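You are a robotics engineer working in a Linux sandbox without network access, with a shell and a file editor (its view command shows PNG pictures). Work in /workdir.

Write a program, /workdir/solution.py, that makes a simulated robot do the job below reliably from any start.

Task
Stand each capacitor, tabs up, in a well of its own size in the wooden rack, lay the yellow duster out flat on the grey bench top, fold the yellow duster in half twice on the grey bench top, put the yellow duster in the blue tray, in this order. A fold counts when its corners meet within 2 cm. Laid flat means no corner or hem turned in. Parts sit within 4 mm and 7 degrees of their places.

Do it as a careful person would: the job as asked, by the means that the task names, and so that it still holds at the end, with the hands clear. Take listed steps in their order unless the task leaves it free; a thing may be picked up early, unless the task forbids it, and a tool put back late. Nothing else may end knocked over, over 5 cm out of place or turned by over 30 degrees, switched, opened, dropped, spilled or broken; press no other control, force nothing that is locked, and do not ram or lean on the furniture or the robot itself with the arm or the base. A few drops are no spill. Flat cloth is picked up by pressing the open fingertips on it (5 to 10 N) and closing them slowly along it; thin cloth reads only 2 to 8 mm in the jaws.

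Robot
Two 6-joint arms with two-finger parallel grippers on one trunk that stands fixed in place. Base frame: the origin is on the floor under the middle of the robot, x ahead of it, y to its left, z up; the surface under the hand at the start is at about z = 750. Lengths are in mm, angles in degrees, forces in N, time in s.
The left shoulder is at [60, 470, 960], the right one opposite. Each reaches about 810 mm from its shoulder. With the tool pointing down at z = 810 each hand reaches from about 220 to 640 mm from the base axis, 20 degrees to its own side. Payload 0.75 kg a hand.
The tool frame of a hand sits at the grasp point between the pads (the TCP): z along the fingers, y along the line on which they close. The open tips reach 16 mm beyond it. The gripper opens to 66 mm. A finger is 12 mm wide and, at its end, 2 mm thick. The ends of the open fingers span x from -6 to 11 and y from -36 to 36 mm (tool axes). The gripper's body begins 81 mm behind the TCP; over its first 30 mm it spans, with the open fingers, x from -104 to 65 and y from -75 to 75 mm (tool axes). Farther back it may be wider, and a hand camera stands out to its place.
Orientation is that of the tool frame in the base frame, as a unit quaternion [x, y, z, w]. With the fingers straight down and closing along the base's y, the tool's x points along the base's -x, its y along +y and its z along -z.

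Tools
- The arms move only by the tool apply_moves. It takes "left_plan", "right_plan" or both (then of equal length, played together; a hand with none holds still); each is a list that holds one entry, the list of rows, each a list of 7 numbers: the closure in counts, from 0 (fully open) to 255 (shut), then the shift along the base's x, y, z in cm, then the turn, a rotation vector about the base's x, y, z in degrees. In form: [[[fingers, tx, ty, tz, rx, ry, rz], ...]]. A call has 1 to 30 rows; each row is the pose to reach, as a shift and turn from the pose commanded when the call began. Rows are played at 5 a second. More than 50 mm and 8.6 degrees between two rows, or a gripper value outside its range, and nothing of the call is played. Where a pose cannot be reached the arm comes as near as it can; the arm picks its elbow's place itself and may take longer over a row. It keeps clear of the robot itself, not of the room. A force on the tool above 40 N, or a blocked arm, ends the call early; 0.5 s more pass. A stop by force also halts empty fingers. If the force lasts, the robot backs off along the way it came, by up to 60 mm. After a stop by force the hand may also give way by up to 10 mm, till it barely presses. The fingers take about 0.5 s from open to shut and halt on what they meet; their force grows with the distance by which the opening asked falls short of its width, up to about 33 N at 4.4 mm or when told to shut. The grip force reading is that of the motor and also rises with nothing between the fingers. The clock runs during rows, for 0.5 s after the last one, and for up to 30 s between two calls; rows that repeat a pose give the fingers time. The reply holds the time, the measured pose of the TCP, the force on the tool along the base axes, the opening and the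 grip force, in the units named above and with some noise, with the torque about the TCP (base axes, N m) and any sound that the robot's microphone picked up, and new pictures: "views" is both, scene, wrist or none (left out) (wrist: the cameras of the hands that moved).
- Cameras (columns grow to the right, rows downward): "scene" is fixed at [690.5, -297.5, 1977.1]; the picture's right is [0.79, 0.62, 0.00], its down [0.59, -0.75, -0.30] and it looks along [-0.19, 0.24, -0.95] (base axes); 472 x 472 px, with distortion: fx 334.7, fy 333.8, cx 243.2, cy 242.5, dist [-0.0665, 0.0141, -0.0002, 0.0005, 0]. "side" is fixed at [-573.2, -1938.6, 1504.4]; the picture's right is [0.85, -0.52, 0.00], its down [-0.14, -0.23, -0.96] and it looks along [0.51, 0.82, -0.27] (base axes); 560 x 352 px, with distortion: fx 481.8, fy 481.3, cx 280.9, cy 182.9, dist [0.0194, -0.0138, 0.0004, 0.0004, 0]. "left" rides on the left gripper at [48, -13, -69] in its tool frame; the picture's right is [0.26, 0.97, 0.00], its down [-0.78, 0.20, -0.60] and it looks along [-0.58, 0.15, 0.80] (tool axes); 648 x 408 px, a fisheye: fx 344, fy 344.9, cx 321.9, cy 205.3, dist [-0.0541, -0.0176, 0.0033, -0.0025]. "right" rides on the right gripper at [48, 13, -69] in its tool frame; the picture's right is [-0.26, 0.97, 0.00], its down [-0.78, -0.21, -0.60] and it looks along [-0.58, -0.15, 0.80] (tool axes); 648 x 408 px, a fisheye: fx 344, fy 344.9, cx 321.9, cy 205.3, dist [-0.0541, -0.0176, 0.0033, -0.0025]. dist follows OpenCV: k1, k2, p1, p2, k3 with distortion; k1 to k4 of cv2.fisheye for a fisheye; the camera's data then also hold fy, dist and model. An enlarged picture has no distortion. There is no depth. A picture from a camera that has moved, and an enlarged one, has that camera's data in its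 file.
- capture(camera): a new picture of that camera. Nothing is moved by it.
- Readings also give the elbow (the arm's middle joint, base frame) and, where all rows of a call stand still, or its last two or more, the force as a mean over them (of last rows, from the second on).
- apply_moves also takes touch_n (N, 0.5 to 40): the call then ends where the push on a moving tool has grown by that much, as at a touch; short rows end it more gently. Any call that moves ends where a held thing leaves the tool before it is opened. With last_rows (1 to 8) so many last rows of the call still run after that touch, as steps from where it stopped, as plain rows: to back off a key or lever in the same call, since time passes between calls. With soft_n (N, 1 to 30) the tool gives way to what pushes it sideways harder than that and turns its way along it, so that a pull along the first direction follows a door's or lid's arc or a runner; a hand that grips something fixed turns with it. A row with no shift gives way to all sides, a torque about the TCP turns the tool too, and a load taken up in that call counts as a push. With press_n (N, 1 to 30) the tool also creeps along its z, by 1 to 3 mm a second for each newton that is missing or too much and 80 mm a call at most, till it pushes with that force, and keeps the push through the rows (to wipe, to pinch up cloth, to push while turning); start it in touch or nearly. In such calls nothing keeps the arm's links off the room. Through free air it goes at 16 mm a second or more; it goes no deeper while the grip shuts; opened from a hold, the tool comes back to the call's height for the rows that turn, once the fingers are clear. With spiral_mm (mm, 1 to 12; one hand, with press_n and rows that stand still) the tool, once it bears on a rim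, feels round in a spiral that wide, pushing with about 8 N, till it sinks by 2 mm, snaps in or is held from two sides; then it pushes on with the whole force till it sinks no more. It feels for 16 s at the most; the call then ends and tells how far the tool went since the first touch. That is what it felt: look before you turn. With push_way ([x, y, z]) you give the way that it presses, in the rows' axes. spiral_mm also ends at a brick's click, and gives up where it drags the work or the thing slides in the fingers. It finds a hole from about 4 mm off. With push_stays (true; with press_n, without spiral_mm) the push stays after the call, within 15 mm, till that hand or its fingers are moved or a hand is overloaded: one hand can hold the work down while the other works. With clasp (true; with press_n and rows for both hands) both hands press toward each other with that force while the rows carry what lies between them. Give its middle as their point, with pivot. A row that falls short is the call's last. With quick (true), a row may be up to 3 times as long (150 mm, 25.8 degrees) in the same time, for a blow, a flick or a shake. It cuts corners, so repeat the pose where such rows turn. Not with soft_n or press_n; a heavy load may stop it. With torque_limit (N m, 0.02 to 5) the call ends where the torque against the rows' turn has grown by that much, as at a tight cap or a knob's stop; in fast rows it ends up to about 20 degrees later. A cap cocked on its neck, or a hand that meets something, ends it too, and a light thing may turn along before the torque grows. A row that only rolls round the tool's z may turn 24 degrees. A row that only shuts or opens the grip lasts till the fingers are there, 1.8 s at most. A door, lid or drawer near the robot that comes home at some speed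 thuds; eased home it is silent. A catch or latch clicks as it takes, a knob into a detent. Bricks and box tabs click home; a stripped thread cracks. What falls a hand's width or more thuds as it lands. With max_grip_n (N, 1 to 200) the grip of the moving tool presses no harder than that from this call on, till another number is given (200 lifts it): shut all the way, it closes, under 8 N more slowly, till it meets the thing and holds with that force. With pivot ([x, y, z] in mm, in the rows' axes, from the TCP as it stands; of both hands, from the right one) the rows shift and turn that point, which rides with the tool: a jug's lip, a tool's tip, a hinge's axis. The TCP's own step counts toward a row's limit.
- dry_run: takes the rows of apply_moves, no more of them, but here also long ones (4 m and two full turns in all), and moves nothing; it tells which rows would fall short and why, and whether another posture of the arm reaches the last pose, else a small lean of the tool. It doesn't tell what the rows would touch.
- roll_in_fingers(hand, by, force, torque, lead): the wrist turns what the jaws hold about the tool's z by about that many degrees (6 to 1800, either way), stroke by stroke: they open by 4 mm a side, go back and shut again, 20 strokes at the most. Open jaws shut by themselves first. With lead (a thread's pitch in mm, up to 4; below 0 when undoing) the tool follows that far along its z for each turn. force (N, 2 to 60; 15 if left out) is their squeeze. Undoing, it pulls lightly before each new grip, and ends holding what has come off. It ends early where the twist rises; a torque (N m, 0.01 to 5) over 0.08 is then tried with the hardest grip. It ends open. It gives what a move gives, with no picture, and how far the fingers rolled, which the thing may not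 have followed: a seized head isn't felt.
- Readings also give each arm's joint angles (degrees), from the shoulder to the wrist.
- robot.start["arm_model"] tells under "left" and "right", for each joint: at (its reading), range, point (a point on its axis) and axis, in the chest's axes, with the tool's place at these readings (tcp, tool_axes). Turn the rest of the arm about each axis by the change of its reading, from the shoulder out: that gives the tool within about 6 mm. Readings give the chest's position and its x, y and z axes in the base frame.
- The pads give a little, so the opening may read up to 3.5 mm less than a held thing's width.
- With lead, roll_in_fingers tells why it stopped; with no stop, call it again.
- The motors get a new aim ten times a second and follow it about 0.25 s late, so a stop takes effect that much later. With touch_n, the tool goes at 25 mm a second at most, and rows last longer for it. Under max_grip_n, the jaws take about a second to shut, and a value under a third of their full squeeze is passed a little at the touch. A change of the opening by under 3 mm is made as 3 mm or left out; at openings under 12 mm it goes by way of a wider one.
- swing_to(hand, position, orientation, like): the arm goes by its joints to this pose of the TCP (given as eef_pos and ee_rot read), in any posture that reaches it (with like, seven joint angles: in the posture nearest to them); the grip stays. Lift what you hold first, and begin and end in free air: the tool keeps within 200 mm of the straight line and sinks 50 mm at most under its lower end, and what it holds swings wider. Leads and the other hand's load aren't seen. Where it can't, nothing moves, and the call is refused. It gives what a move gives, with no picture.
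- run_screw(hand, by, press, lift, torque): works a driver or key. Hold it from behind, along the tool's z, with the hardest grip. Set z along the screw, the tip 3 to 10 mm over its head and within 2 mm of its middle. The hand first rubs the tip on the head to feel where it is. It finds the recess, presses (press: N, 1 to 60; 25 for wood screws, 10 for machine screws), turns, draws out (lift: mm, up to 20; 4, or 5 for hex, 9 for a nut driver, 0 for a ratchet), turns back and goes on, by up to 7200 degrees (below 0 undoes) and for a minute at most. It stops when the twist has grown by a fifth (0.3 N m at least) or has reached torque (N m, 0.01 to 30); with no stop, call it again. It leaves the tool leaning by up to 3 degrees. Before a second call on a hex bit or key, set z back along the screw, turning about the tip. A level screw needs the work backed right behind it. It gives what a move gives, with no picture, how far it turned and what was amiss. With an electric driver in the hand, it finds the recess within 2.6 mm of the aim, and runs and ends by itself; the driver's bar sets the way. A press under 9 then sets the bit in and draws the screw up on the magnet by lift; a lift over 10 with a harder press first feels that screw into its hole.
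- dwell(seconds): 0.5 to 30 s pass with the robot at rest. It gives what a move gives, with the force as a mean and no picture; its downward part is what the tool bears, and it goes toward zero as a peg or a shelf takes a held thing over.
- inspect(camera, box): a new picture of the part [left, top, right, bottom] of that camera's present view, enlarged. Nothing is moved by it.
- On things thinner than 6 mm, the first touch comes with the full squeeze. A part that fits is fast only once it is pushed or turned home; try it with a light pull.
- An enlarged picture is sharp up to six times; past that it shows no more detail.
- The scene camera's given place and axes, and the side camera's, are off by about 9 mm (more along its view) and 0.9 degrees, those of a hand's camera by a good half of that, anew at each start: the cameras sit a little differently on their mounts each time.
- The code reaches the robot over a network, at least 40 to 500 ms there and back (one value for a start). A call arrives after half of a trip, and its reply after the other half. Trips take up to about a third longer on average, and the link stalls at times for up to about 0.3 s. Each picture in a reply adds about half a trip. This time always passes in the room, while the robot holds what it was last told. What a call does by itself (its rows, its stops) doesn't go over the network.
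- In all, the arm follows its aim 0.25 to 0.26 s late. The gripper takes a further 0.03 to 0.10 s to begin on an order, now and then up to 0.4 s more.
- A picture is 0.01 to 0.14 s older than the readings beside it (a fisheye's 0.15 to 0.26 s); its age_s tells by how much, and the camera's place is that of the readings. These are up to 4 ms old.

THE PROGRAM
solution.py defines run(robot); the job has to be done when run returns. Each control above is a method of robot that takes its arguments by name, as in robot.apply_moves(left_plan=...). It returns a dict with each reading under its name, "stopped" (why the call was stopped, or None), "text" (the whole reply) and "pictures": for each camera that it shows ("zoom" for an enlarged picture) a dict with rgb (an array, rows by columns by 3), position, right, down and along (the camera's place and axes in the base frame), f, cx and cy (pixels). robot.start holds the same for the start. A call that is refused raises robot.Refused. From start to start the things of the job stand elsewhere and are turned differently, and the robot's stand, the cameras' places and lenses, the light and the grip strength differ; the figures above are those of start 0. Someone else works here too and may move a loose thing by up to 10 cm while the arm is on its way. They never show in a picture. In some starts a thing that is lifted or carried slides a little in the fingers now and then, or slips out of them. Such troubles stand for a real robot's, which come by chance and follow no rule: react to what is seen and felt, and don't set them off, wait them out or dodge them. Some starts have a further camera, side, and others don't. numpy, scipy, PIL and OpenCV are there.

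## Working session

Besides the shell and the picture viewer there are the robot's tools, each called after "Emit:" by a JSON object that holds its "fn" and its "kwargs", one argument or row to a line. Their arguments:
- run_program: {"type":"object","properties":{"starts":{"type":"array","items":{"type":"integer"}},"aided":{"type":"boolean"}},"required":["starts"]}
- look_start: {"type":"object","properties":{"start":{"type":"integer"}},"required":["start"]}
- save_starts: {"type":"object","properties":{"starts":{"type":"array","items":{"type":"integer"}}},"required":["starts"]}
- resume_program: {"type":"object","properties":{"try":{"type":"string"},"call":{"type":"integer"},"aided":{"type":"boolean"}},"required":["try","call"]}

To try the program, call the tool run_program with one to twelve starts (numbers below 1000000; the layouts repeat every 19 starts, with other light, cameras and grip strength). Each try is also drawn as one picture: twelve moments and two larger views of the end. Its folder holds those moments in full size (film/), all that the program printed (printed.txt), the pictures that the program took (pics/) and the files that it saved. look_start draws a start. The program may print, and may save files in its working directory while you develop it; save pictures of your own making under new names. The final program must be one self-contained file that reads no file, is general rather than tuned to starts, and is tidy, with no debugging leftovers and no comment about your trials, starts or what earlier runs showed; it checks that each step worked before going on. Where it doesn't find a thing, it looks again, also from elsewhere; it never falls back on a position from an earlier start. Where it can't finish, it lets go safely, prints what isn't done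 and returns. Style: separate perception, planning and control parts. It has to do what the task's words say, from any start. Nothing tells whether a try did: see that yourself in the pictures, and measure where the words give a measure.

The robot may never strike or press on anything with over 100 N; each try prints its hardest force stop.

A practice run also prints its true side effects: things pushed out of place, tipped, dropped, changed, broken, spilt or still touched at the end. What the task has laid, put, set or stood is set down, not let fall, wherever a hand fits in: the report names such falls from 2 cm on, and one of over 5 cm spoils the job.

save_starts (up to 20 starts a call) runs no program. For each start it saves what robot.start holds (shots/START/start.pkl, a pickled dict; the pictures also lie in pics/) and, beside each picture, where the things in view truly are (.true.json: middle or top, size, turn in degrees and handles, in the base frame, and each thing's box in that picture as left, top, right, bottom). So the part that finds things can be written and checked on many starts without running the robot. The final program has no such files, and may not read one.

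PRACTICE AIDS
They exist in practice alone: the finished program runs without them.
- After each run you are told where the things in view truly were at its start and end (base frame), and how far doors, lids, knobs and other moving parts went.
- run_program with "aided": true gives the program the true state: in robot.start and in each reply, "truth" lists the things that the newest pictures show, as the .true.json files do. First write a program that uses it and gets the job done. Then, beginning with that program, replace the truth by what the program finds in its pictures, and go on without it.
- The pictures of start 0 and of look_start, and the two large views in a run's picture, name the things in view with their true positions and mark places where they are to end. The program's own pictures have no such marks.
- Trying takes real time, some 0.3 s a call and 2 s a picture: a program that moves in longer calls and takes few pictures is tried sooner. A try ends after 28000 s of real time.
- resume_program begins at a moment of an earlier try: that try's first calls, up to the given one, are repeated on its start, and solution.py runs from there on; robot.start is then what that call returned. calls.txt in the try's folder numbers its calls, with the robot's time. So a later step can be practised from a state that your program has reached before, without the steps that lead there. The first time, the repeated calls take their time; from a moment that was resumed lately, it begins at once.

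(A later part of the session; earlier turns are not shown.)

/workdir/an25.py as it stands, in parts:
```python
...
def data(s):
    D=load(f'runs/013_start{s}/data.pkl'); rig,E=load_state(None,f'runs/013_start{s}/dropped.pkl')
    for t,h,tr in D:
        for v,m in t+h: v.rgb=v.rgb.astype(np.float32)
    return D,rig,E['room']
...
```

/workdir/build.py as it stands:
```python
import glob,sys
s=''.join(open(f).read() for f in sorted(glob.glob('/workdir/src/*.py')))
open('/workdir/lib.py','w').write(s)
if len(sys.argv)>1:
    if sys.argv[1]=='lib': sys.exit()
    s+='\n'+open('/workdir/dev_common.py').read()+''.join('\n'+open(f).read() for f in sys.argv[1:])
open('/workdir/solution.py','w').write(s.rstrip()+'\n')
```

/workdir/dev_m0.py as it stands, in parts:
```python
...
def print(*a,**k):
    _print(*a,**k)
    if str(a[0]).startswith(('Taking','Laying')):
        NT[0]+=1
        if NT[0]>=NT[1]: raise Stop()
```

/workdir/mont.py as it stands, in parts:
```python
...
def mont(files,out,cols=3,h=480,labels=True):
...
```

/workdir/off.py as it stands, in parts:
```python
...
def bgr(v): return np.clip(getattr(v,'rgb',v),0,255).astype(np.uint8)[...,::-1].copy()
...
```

```bash
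cd /workdir && cat runs/094_start13/log.txt; cat runs/093_start13/log.txt
```

```text
  look_at_duster call 428 t 714.4 area 59.7 frame [200, 306] [475, -129]/0.80/2 [481, 165]/0.65/0 truth [[283, -129, 752], [285, 165, 754], [296, 176, 753], [280, -119, 761]] spread 305
  second_fold_touches call 428 t 714.4 ['left [462, 20] yaw -1 lean 12', 'right [290, 24] yaw -1 lean 22']
    L[465, 19, 755] 3.8 R[293, 19, 755] 48.3
36 None L[485, 19, 766] 3.8 R[305, 17, 758] 35.1 0.0 [[17, 6], [17, 6], [13, -5], [13, -4]]
24 None L[499, 20, 765] 3.8 R[319, 19, 759] 21.9 0.0 [[27, 11], [25, 13], [24, -8], [24, -7]]
12 None L[514, 20, 767] 3.8 R[333, 20, 760] 11.1 0.1 [[37, 18], [35, 22], [38, -10], [38, -9]]
0 None L[527, 20, 763] 3.8 R[346, 21, 759] 3.5 22.9 [[47, 20], [46, 26], [46, -16], [45, -14]]
L[528, 20, 764] 3.8 R[354, 20, 767] 3.5
again L[529, 20, 765] 3.8 R[345, 17, 750] 0.8
again L[519, 22, 786] 3.8 R[332, 8, 766] 0.8 [[55, 13], [53, 16], [43, -29], [42, -22]]
  look_at_duster call 428 t 714.4 area 59.7 frame [200, 306] [475, -129]/0.80/2 [481, 165]/0.65/0 truth [[283, -129, 752], [285, 165, 754], [296, 176, 753], [280, -119, 761]] spread 305
  second_fold_touches call 428 t 714.4 ['left [462, 20] yaw -1 lean 12', 'right [290, 24] yaw -1 lean 22']
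    L[466, 17, 757] 5.9 R[296, 17, 753] 48.3
   towed L[509, 14, 765] 5.9 R[337, 18, 753] 2.7
TEST 12 7 45 48.0 read 2.7 L[505, 17, 791] 5.9 R[338, 17, 787] 2.4 gather [29, 40, -10, -35] x [21, 26, 31, 13] ratio 0.52 lifted [23, 33, -9, -32]
```

```bash
cd /workdir && cat an25.py an26.py dev_d1.py; ls runs | tr '\n' ' '; grep -n -i -B3 -A6 "left the tool\|slipped" runs/012_start0/log.txt | cut -c1-260 | head -60
```

```text
from off import *
def data(s):
    D=load(f'runs/013_start{s}/data.pkl'); rig,E=load_state(None,f'runs/013_start{s}/dropped.pkl')
    for t,h,tr in D:
        for v,m in t+h: v.rgb=v.rgb.astype(np.float32)
    return D,rig,E['room']
if __name__=='__main__':
    ims=[]
    for s in (2,6,11):
        D,rig,room=data(s); ims+=[bgr(v) for v,m in D[1][0]]
    mont(ims,'v/a.png',4,472)
from an25 import *
import pickle
for i in range(19):
    st=pickle.load(open(f'shots/{i}/start.pkl','rb')); p=st['pictures']['scene']; print(i,p['position'].round(),round(p['f']),'side' in st['pictures'],end=' | ' if i%3<2 else '\n')
print()
K={k.name:k for k in KINDS}
def true_caps(tr,room):
    rk=[t for t in tr if 'rack' in t['name']][0]
    T=room.rack@inverse(level_pose(*rk['centre'][:2],RACK_TOP_Z,yaw_of(room.rack)))
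    return [(K[t['name'].split()[0]],carry(T,np.array(t['centre'],float))) for t in tr if 'capacitor' in t['name'] and 'rack' not in t['name']]
if __name__=='__main__':
  for s in (2,6,11,15):
    D,rig,room=data(s); t,h,tr=D[0]
    for nm,L in (('scene',t),('hand',h)):
        out={}
        for k,c in true_caps(tr,room):
            for v,m in L:
                lid=at_height(c,750+k.height)
                if not v.shows(lid,25) or values_at(m,v.project(lid[None]),1)[0]>0: continue
                ang=np.degrees(np.arccos(unit(v.position-lid)[2]))
                col=np.median(v.sample((lid+circle(k.lid*0.6,24)[0])[None])[0],0)
                out.setdefault(int(ang//15)*15,[]).append([col.mean(),col[1]/col[0],col[2]/col[0]])
        print(s,nm,{a:(np.percentile(x,10,0).round(2).tolist(),np.percentile(x,90,0).round(2).tolist()) for a,x in sorted(out.items()) if a<60})
def tiles(rig,room):
    front=room.bench[0,3]-BENCH_SIZE[0]/2; out=[]
    for x in (front+110,front+350):
        for y in (room.wall-150,room.wall-390):
            c=level_pose(x,y,BENCH_Z+40,0); v=rig.overview(carry(c,circle(185,16)[0])); out.append((v,hidden_by_arms(rig,v)))
    return out
def hands(rig,room):
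    arm=rig.left; arm.closure=0.; out=[]
    for pose in scouting_poses(room,arm.model,np.zeros(3)):
        travel(rig,room,arm,pose); out.append(hand_view(rig,arm))
    rig.go(arm,resting_pose('left')); return out
def small(L):
    for v,h in L: v.rgb=v.rgb.astype(np.float16)
    return L
def run(robot):
    global SPY
    SPY=Spy(robot); rig=Rig(SPY); arm=rig.left
    room,views=survey(rig); save_state(rig,'surveyed',room=room,views=views)
    h=hands(rig,room); t=tiles(rig,room); rig.overview(); tr=SPY.all
    list_capacitors(room,*zip(*h)); D=[(small(t),small(h),tr)]
    rng=np.random.default_rng(int(room.rack[0,3]))
    for k in range(5):
        try:
            tf=next_transfer(room,arm.model); cap=tf[0]
            hold=take_capacitor(rig,room,cap,*tf[2:])
            if k<1: stand_in_well(rig,room,cap,hold,tf[1]); continue
            spot=free_spots(room,cap,cap.foot)[0]+50*UP if k>1 else room.rack[:3,3]+(-30,0,50)
            yaw=rng.uniform(-60,60)
            carry_capacitor(rig,room,cap,hold,spot+40*UP,yaw)
            p=hand_for(hold.pose,spot,yaw); p[:3,:3]=tool_axes(yaw,rng.choice([-15,35]),rng.uniform(-20,20)); rig.go(arm,p)
            rig.grip({arm:66}); rig.go(arm,lifted(arm.pose,40)); room.capacitors.remove(cap)
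        except Trouble as e: print(e); back_off(rig,arm)
    h=hands(rig,room); t=tiles(rig,room); rig.overview(); D.append((small(t),small(h),SPY.all))
    dump(D,'data.pkl'); save_state(rig,'dropped',room=room)
002_start0 003_start0 003_start12 004_start0 005_start0 006_start3 007_start2 007_start5 008_start0 009_start0 010_start0 011_start0 011_start1 011_start4 011_start7 012_start0 012_start13 012_start16 012_start4 012_start7 012_start9 013_start11 013_start15 013_start2 013_start6 014_start13 015_start13 016_start13 017_start13 018_start13 019_start13 020_start13 021_start13 022_start13 023_start13 024_start13 025_start13 026_start13 027_start13 028_start13 029_start13 030_start13 031_start13 032_start13 033_start13 034_start13 035_start13 036_start13 037_start13 038_start13 039_start13 040_start13 041_start13 042_start13 043_start13 044_start13 045_start13 046_start13 047_start13 048_start13 049_start13 050_start13 051_start13 052_start13 053_start13 054_start13 055_start13 056_start13 057_start13 058_start13 059_start13 060_start13 061_start13 062_start13 063_start13 064_start13 065_start13 066_start13 067_start13 068_start13 069_start13 070_start13 071_start13 072_start13 073_start13 074_start13 075_start13 076_start13 077_start13 078_start13 079_start13 080_start13 081_start13 082_start13 083_start13 084_start13 085_start13 086_start13 087_start13 088_start13 089_start13 090_start13 091_start13 092_start13 093_start13 094_start13 14-  stand_in_well call 71 t 133.3 
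15-  next_transfer call 71 t 133.3 ('silver', 4.0, 0.0, -10.0)
16-  sight_standing call 73 t 136.2 silver [ 404.  406.  750.] -> [ 404.82  405.16  750.05]
17:  carry_capacitor TROUBLE stopped in row 9 (left hand): the held thing left the tool; the commanded pose is now the measured one call 78 t 147.1
18:  stand_in_well TROUBLE stopped in row 9 (left hand): the held thing left the tool; the commanded pose is now the measured one call 78 t 147.1
19:Looking again: stopped in row 9 (left hand): the held thing left the tool; the commanded pose is now the measured one.
20-  list_capacitors call 93 t 172.2 [('white', 568, 383, 2), ('white', 318, 498, None), ('black', 404, 475, None), ('blue', 299, 384, None), ('blue', 472, 541, None), ('silver', 328, 600, None), ('black', 329, 296, None), ('silver', 365, 559, None)]
21-  scout call 93 t 172.2 
22-  next_transfer call 93 t 172.2 ('black', 6.0, 0.0, 0.0)
23-  sight_standing call 95 t 179.3 black [ 404.  475.  750.] -> [ 403.6   476.09  749.77]
24-  carry_capacitor call 101 t 191.5 black slide [ 0.  0.  0.] (np.True_, True) rack [ 536.32  348.12] -85.0 op 38.3
25-  stand_in_well call 109 t 208.2 
```

```bash
cd /workdir && cat src/c_perception.py
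```

```text
# ======================================================================================================
# Perception: colours, edges, and the fixed things
# ======================================================================================================

GREY = 128.0                                  # pictures are balanced to show the bench at this level
FINGER_LEVEL = 90.0
FINGER_CORNER = np.array([7.0, 33.3, 16.0])   # of an open finger, in the tool frame


def bench_colour(view, former=None):
    """The colour in which this picture shows the bench top, or `former` if it shows too little of it."""
    colours = view.sample(Grid(level_pose(560, 115, BENCH_Z, 0), (600, 960), 6).points).reshape(-1, 3)
    colours = colours[colours.min(1) > 50] if former is None else view.rgb[::4, ::4].reshape(-1, 3)
    guess = np.array([0.99, 1.0, 0.92]) if former is None else former / former[1]
    colours = colours[(colours[:, 1] > 70) & (colours[:, 1] < 225)]
    for tolerance in ((0.13, 0.06, 0.035) if former is None else (0.035,)):
        alike = colours[np.abs(colours / colours[:, 1:2] - guess).max(1) < tolerance]
        if len(alike) < 300:
            return guess * GREY if former is None else former
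        colour = np.median(alike, 0)
        guess = colour / colour[1]
    return colour if former is None else former / former[1] * colour[1]


def ramp(value, low, high):
    return np.clip((value - low) / (high - low), 0, 1)


def shares(rgb):
    """Green and blue as shares of red."""
    return rgb[..., 1] / (rgb[..., 0] + 1), rgb[..., 2] / (rgb[..., 0] + 1)


def bright_wood(rgb):
    green, blue = shares(rgb)
    return ramp(rgb[..., 0], 95, 135) * ramp(-np.abs(blue - 0.53), -0.2, -0.12) * ramp(-np.abs(green - 0.77), -0.14, -0.08)


def bench_grey(rgb):
    level = rgb.mean(-1)
    return ramp(-np.ptp(rgb, axis=-1) / (level + 1), -0.075, -0.04) * ramp(level, 65, 90) * ramp(-level, -190, -165)


def blueness(rgb):
    return (rgb[..., 2] - rgb[..., 0]) / (rgb[..., 2] + rgb[..., 0] + 20)


def cloth_colour(rgb):
    return ramp(-blueness(rgb), 0.12, 0.4)


def smooth(image, sigma):
    return cv2.GaussianBlur(np.asarray(image, np.float32), (0, 0), sigma)


def softened(misses, scale):
    """Misses whose squares grow only slowly past `scale`, so that stray ones count little."""
    return np.sign(misses) * scale * np.sqrt(np.log1p((misses / scale) ** 2))


def values_at(image, pixels, outside=np.nan):
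    where = [pixels[..., 1], pixels[..., 0]]
    if image.ndim == 2:
        return ndimage.map_coordinates(np.asarray(image, np.float32), where, order=1, cval=outside)
    return np.stack([values_at(image[..., i], pixels, outside) for i in range(image.shape[2])], -1)


@dataclass
class Edges:
    """Where a picture shows the edges of a model."""
    pixels: np.ndarray
    normals: np.ndarray
    found: np.ndarray
    before: np.ndarray
    after: np.ndarray

    def misses(self, view, points):
        return np.sum((view.project(points[self.found]) - self.pixels[self.found]) * self.normals[self.found], 1)


def snap_to_edges(view, points, tangents, outwards, reach, step_of, least):
    """Searches `reach` mm across each model edge for the greatest `step_of(inner colour, outer colour)`."""
    pixels = view.project(points)
    along = unit(view.project(points + 0.3 * tangents) - pixels)
    normals = np.stack([along[:, 1], -along[:, 0]], 1)
    normals *= np.sign(np.sum(normals * (view.project(points + 0.3 * outwards) - pixels), 1))[:, None]
    span = max(2.0, reach * view.focal[0] / np.median(np.linalg.norm(points - view.position, axis=1)))
    offsets = np.arange(-span - 1, span + 1.01, 0.25)
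    profiles = values_at(smooth(view.rgb, 0.6), pixels[:, None] + offsets[:, None] * normals[:, None])
    inside = ~np.isnan(profiles).any((1, 2))
    profiles = np.nan_to_num(profiles)
    steps = step_of(profiles[:, :-8], profiles[:, 8:])
    best, rows = steps.argmax(1), np.arange(len(points))
    found = inside & (best > 0) & (best < steps.shape[1] - 1) & (steps[rows, best] > least)
    best = np.clip(best, 1, steps.shape[1] - 2)
    low, top, high = (steps[rows, best + i] for i in (-1, 0, 1))
    offset = offsets[best + 4] + 0.25 * np.clip(0.5 * (low - high) / (low - 2 * top + high - 1e-9), -1, 1)
    return Edges(pixels + offset[:, None] * normals, normals, found, profiles[rows, best], profiles[rows, best + 8])


def circle(radius, count):
    """Points, tangents and outward directions."""
    outwards = heading(np.arange(count) * 2 * np.pi / count)
    return radius * outwards, np.cross(UP, outwards), outwards


def outline(corners, spacing, trim):
    """Points, tangents and outward directions along the sides of an anticlockwise polygon."""
    points, tangents = [], []
    for first, second in zip(corners, np.roll(corners, -1, 0)):
        lengths = np.arange(trim, np.linalg.norm(second - first) - trim, spacing)
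        points.append(first + lengths[:, None] * unit(second - first))
        tangents.append(np.tile(unit(second - first), (len(lengths), 1)))
    tangents = np.vstack(tangents)
    return np.vstack(points), tangents, np.cross(tangents, UP)


def best_match(view, evidence, template, guess, span, yaws):
    """The level pose near `guess` at which `template`, a Grid with weights, gathers the most evidence."""
    grid, weights = template
    best = (-np.inf, None)
    for yaw in yaws:
        area = Grid(guess @ level_pose(0, 0, 0, yaw), 2 * grid.half * grid.step + 2 * span, grid.step)
        scores = cv2.matchTemplate(view.sample(area.points, evidence), weights.astype(np.float32), cv2.TM_CCORR)
        _, score, _, cell = cv2.minMaxLoc(scores)
        if score > best[0]:
            best = (score, make_pose(area.point(np.array(cell) + grid.half), area.pose[:3, :3]))
    return best[0] / np.abs(weights).sum(), best[1]


def within(points, size, grow=0.0):
    return np.all(np.abs(points[..., :2]) < np.asarray(size[:2]) / 2 + grow, -1)


def rack_template(step):
    grid = Grid(np.eye(4), RACK_SIZE + 30, step)
    weights = np.where(within(grid.local, RACK_SIZE), 1.0, -1.0)
    for kind, centre in WELLS:
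        weights[flat_distance(grid.local, centre) < kind.radius] = -2.0
    return grid, weights


def rack_edges():
    """Points, tangents and directions toward the wood, and what each lies on: a well, a label, the top or the foot."""
    parts = [(*circle(kind.radius + WELL_PLAY, 40), centre, 'well') for kind, centre in WELLS]
    parts += [(*outline(box_corners(LABEL_SIZE), 2.4, 1.7), (kind.well_x, LABEL_Y, 0), 'label') for kind in KINDS]
    points, tangents, outwards = outline(box_corners(RACK_SIZE), 5, 9)
    parts += [(points, tangents, -outwards, -drop * UP, name) for drop, name in ((0, 'top'), (RACK_SIZE[2] - 1, 'foot'))]
    return (np.vstack([part[0] + part[3] for part in parts]), np.vstack([part[1] for part in parts]),
            np.vstack([part[2] for part in parts]), np.concatenate([[part[4]] * len(part[0]) for part in parts]))


def wood_evidence(view, hidden):
    evidence = 2 * bright_wood(smooth(view.rgb, 0.7)) - 1
    return evidence if hidden is None else evidence * ~hidden


def search_rack(view, guess, span, turns, hidden=None):
    """A rough pose of the rack's top within `span` mm and `turns` degrees of `guess`."""
    evidence = wood_evidence(view, hidden)
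    _, rough = best_match(view, evidence, rack_template(4), guess, span, np.radians(np.arange(-turns, turns + 1, 4)))
    return best_match(view, evidence, rack_template(2), rough, 8, np.radians(np.arange(-3, 4)))[1]


def aim_at_rack(view, rack, hidden=None):
    """Where a rack of known pose seems to be to a camera that may be turned by some degrees."""
    sight = rack[:3, 3] - view.position
    distance, across = np.linalg.norm(sight), unit(np.cross(rack[:3, 1], sight))
    screen = make_pose(rack[:3, 3], np.array([across, np.cross(unit(sight), across), unit(sight)]).T)
    grid, (plan, weights) = Grid(np.eye(4), (270, 270), 1.5), rack_template(1)
    rays = carry(screen, grid.local) - view.position
    top = view.position + rays * ((rack[2, 3] - view.position[2]) / np.minimum(rays[..., 2:], -1))
    cells = plan.cell(carry(inverse(rack), top)).astype(np.float32)
    template = cv2.remap(weights.astype(np.float32), cells[..., 0], cells[..., 1], cv2.INTER_LINEAR)
    _, found = best_match(view, wood_evidence(view, hidden), (grid, template), screen, 0.14 * distance + 15, np.radians(np.arange(-8, 9, 2)))
    swing = turn(np.cross(unit(sight), unit(found[:3, 3] - view.position))) @ found[:3, :3] @ screen[:3, :3].T
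    return make_pose(view.position + swing @ sight, swing @ rack[:3, :3])


@dataclass
class Sighting:
    """The rack's pose as one picture shows it, the weight of each of its free parts, and how many edge points agree."""
    pose: np.ndarray
    information: np.ndarray
    support: int
    share: float

    @property
    def sure(self):
        return self.support >= 40 and self.share > 0.6 and np.linalg.eigvalsh(self.information)[0] > 0.2


def fit_rack(view, guess, level, hidden=None):
    """The pose of the rack's top from its edges, or None; with `level` it only shifts and turns on the bench."""
    points, tangents, woodward, parts = rack_edges()
    free = [0, 1, 5] if level else list(range(6))
    pose = guess

    def moved(change):
        full = np.zeros(6)
        full[free] = change[:-1]
        return pose @ small_pose(full)

    def toward_wood(before, after):
        return np.where((parts == 'well')[:, None], (after - before)[..., 0], ((after - before) @ (1.0, 0.0, -1.0)))

    for reach in (8, 5, 3.5, 2.2, 1.4):
        world, inwards = carry(pose, points), woodward @ pose[:3, :3].T
        facing = np.sum(inwards * (world - view.position), 1) > 0
        shown = view.shows(world, 6) & np.select([parts == 'top', parts == 'foot'], [~facing, facing & level], True)
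        if hidden is not None:
            shown &= values_at(hidden, view.project(world), 1) < 0.1
        edges = snap_to_edges(view, world, tangents @ pose[:3, :3].T, inwards, reach, toward_wood, 15)
        edges.found &= shown & (shares(edges.after)[1] < 0.78) & ((shares(edges.before)[1] < 0.8) | (parts != 'well'))
        if edges.found.sum() < 30:
            return None
        trust = np.where(parts == 'foot', 0.4, 1.0)[edges.found]
        fit = least_squares(lambda x: np.r_[trust * (edges.misses(view, carry(moved(x), points)) + x[-1]), 3 * x[-1], 0.01 * x],
                            np.zeros(len(free) + 1), loss='cauchy', f_scale=max(0.3, reach / 6))
        pose = moved(fit.x)
    support = int(np.sum(np.abs(fit.fun[:edges.found.sum()]) < 0.7))
    return Sighting(pose, np.linalg.inv(np.linalg.inv(fit.jac.T @ fit.jac)[:-1, :-1]), support, support / shown.sum())


def find_bench(view):
    """The pose of the bench top's middle."""
    points, _, outwards = outline(box_corners(BENCH_SIZE), 10, 10)
    colours, grey = smooth(view.rgb, 0.7), bench_grey(smooth(view.rgb, 0.7))
    shifts = at_height(np.array(list(itertools.product(np.arange(420, 700, 3.0), np.arange(0, 230, 3.0)))), BENCH_Z)
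    inner, outer = (shifts[:, None] + points + side * outwards for side in (-5, 5))
    contrast = ramp(np.linalg.norm(view.sample(inner, colours) - view.sample(outer, colours), axis=-1), 4, 45)
    return make_pose(shifts[np.argmax((contrast * view.sample(inner, grey) * view.shows(outer)).sum(1))])


def find_tray(view, guess, span, turns):
    """The pose of the middle of the tray's rim, or None."""
    grid = Grid(np.eye(4), TRAY_SIZE + 40, 4)
    weights = np.where(within(grid.local, TRAY_SIZE), 1.0, -1.0)
    evidence = (2 * ramp(blueness(view.rgb), 0.12, 0.25) - 1) * (1 - cloth_colour(view.rgb))
    score, pose = best_match(view, evidence, (grid, weights), guess, span, np.radians(np.arange(-turns, turns + 1, 4)))
    if score < 0.15:
        return None
    points, tangents, outwards = outline(box_corners(TRAY_SIZE), 6, 25)
    for reach in (12, 6, 3):
        world, axes = carry(pose, points), pose[:3, :3].T
        edges = snap_to_edges(view, world, tangents @ axes, outwards @ axes, reach,
                              lambda inner, outer: blueness(inner) - blueness(outer), 0.08)
        if edges.found.sum() < 30:
            return None
        # A wall that faces the camera hides the rim's outer edge, and ends at its own foot.
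        facing = np.sum(outwards @ axes * (view.position - world), 1) > 0
        seen = points - np.outer(facing, TRAY_SIZE[2] * UP)
        fit = least_squares(lambda x: np.r_[edges.misses(view, carry(pose @ level_pose(x[0], x[1], 0, x[2] / 100),
                                                                      seen + x[3] * outwards)), 0.5 * x[3], 0.01 * x],
                            np.zeros(4), loss='cauchy', f_scale=0.7)
        pose = pose @ level_pose(fit.x[0], fit.x[1], 0, fit.x[2] / 100)
    return pose


def find_card(view, bench):
    """The pose of the middle of the instruction card's front foot, or None."""
    level = view.rgb.mean(-1)
    paper = ramp(level, 145, 180) * ramp(-np.ptp(view.rgb, axis=-1) / (level + 1), -0.25, -0.17)
    grey = bench_grey(smooth(view.rgb, 0.7))
    across, up = np.array([0, CARD_SIZE[1] / 2, 0]), np.array([CARD_RIDGE, 0, CARD_SIZE[2]])
    u, w = np.linspace(-0.97, 0.97, 28)[:, None], np.linspace(0.03, 0.5, 8)[:, None]
    inner = np.vstack([u * across + 0.015 * up, 0.975 * across + w * up, -0.975 * across + w * up])
    outer = np.vstack([u * across - (10, 0, 0), 1.05 * across + w * up, -1.05 * across + w * up])

    def seen(poses, points, image):
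        x, y, yaw = poses.T[:, :, None]
        return view.sample(np.stack([x + np.cos(yaw) * points[:, 0] - np.sin(yaw) * points[:, 1],
                                     y + np.sin(yaw) * points[:, 0] + np.cos(yaw) * points[:, 1],
                                     BENCH_Z + points[:, 2] + 0 * x], -1), image)

    best = np.r_[bench[:2, 3] + (100, 150), 0.0]
    for spans, steps in (((200, 300, 0.6), (5, 20, 0.04)), ((10, 40, 0.04), (2, 3, 0.01))):
        tries = best + np.array(list(itertools.product(*(np.arange(-a, a + b / 2, b) for a, b in zip(spans, steps)))))
        scores = np.concatenate([(seen(part, inner, paper) * seen(part, outer, grey)).mean(1)
                                 for part in np.array_split(tries, 8)])
        best = tries[scores.argmax()]
    return level_pose(best[0], best[1], BENCH_Z, best[2]) if scores.max() > 0.25 else None


def find_fingertips(views):
    """The pixels of the open fingers' two foremost corners; `views` are in the tool frame, before changing backgrounds."""
    view = views[0]
    brightest = np.max([smooth(each.rgb.max(-1), 0.6) for each in views], 0)
    fine = cv2.resize(brightest, None, fx=4, fy=4, interpolation=cv2.INTER_LINEAR)
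    dark = cv2.morphologyEx((fine < FINGER_LEVEL).astype(np.uint8), cv2.MORPH_OPEN, np.ones((3, 3)))
    _, parts = cv2.connectedComponents(dark)
    tips = []
    for side in (-1, 1):
        corner = FINGER_CORNER * (1, side, 1)
        root = np.round(4 * view.project(corner + (0, 12 * side, -22))).astype(int)
        near = parts[max(root[1] - 100, 0):root[1] + 100, max(root[0] - 100, 0):root[0] + 100]
        if not near.any():
            return None
        pixels = (np.argwhere(parts == np.bincount(near[near > 0]).argmax())[:, ::-1] - 1.5) / 4
        pixels = pixels[np.linalg.norm(pixels - view.project(corner), axis=1) < 70]
        if len(pixels) == 0:
            return None
        forward = unit(view.project(corner + (1, -0.8 * side, 1)) - view.project(corner))
        tips.append(pixels[np.argsort(pixels @ forward)[-8:]].mean(0))
    return np.array(tips)
```

```bash
cd /workdir && cat > an70.py <<'E'
from an25 import *
ims=[]
for s in (2,6):
    D,rig,room=data(s); ims+=[bgr(v) for v,m in D[1][0]]
    print(s,[(t['name'][:12],np.round(t['centre']).tolist(),{k:t[k] for k in t if k not in('name','centre','box')}) for t in D[1][2] if 'capacitor' in t['name'] and 'rack' not in t['name']])
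mont(ims,'v/a.png',4,472)
E
python3 build.py lib; python3 an70.py | cut -c1-1800; grep -n "capacitor" runs/012_start0/printed.txt | head; ls runs/012_start0
```

```text
2 [('blue capacit', [277.0, 359.0, 762.0], {'size': [25.0, 25.0, 64.0], 'yaw': -36.0, 'tilt': 90, 'foot_top_z': [747.0, 777.0]}), ('blue capacit', [398.0, 595.0, 782.0], {'size': [25.0, 25.0, 64.0], 'yaw': -109.0, 'tilt': 0, 'foot_top_z': [750.0, 814.0]}), ('white capaci', [386.0, 281.0, 764.0], {'size': [30.0, 30.0, 71.0], 'yaw': -103.0, 'tilt': 90, 'foot_top_z': [746.0, 783.0]}), ('white capaci', [272.0, 499.0, 785.0], {'size': [30.0, 30.0, 71.0], 'yaw': -79.0, 'tilt': 0, 'foot_top_z': [750.0, 821.0]}), ('silver capac', [282.0, 592.0, 789.0], {'size': [35.0, 35.0, 79.0], 'yaw': -65.0, 'tilt': 0, 'foot_top_z': [750.0, 829.0]}), ('silver capac', [359.0, 337.0, 768.0], {'size': [35.0, 35.0, 79.0], 'yaw': 150.0, 'tilt': 90, 'foot_top_z': [744.0, 791.0]}), ('black capaci', [591.0, 346.0, 801.0], {'size': [40.0, 40.0, 87.0], 'yaw': -118.0, 'tilt': 0, 'foot_top_z': [758.0, 845.0]}), ('black capaci', [479.0, 428.0, 821.0], {'size': [40.0, 40.0, 87.0], 'yaw': -128.0, 'tilt': 0, 'foot_top_z': [778.0, 865.0]})]
6 [('blue capacit', [614.0, 467.0, 790.0], {'size': [25.0, 25.0, 64.0], 'yaw': -95.0, 'tilt': 0, 'foot_top_z': [758.0, 822.0]}), ('blue capacit', [460.0, 569.0, 782.0], {'size': [25.0, 25.0, 64.0], 'yaw': -116.0, 'tilt': 0, 'foot_top_z': [750.0, 814.0]}), ('white capaci', [296.0, 347.0, 764.0], {'size': [30.0, 30.0, 71.0], 'yaw': -96.0, 'tilt': 90, 'foot_top_z': [746.0, 783.0]}), ('white capaci', [312.0, 474.0, 785.0], {'size': [30.0, 30.0, 71.0], 'yaw': -76.0, 'tilt': 0, 'foot_top_z': [750.0, 821.0]}), ('silver capac', [298.0, 559.0, 789.0], {'size': [35.0, 35.0, 79.0], 'yaw': -96.0, 'tilt': 0, 'foot_top_z':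 [750.0, 829.0]}), ('silver capac', [514.0, 383.0, 795.0], {'size': [35.0, 35.0, 79.0], 'yaw': -65.0, 'tilt': 90, 'foot_top_z': [773.0, 816.0]}), ('black capaci', [377.0, 501.0, 769.0], {'size': [40.0, 40.0, 87.0], 'yaw': -129.0, 'tilt': 90, 'foot_top_z': [745.0, 794.0]}), ('black capaci', [348.0, 299.0, 793.0], {'size': [40.0, 40.0, 87.0], 'yaw': -125.0, 'tilt': 0, 'foot_top_z': [750.0, 837.0]})]
calls.txt
film
film.png
log.txt
pics
printed.txt
racked.pkl
solution.py
surveyed.pkl
```

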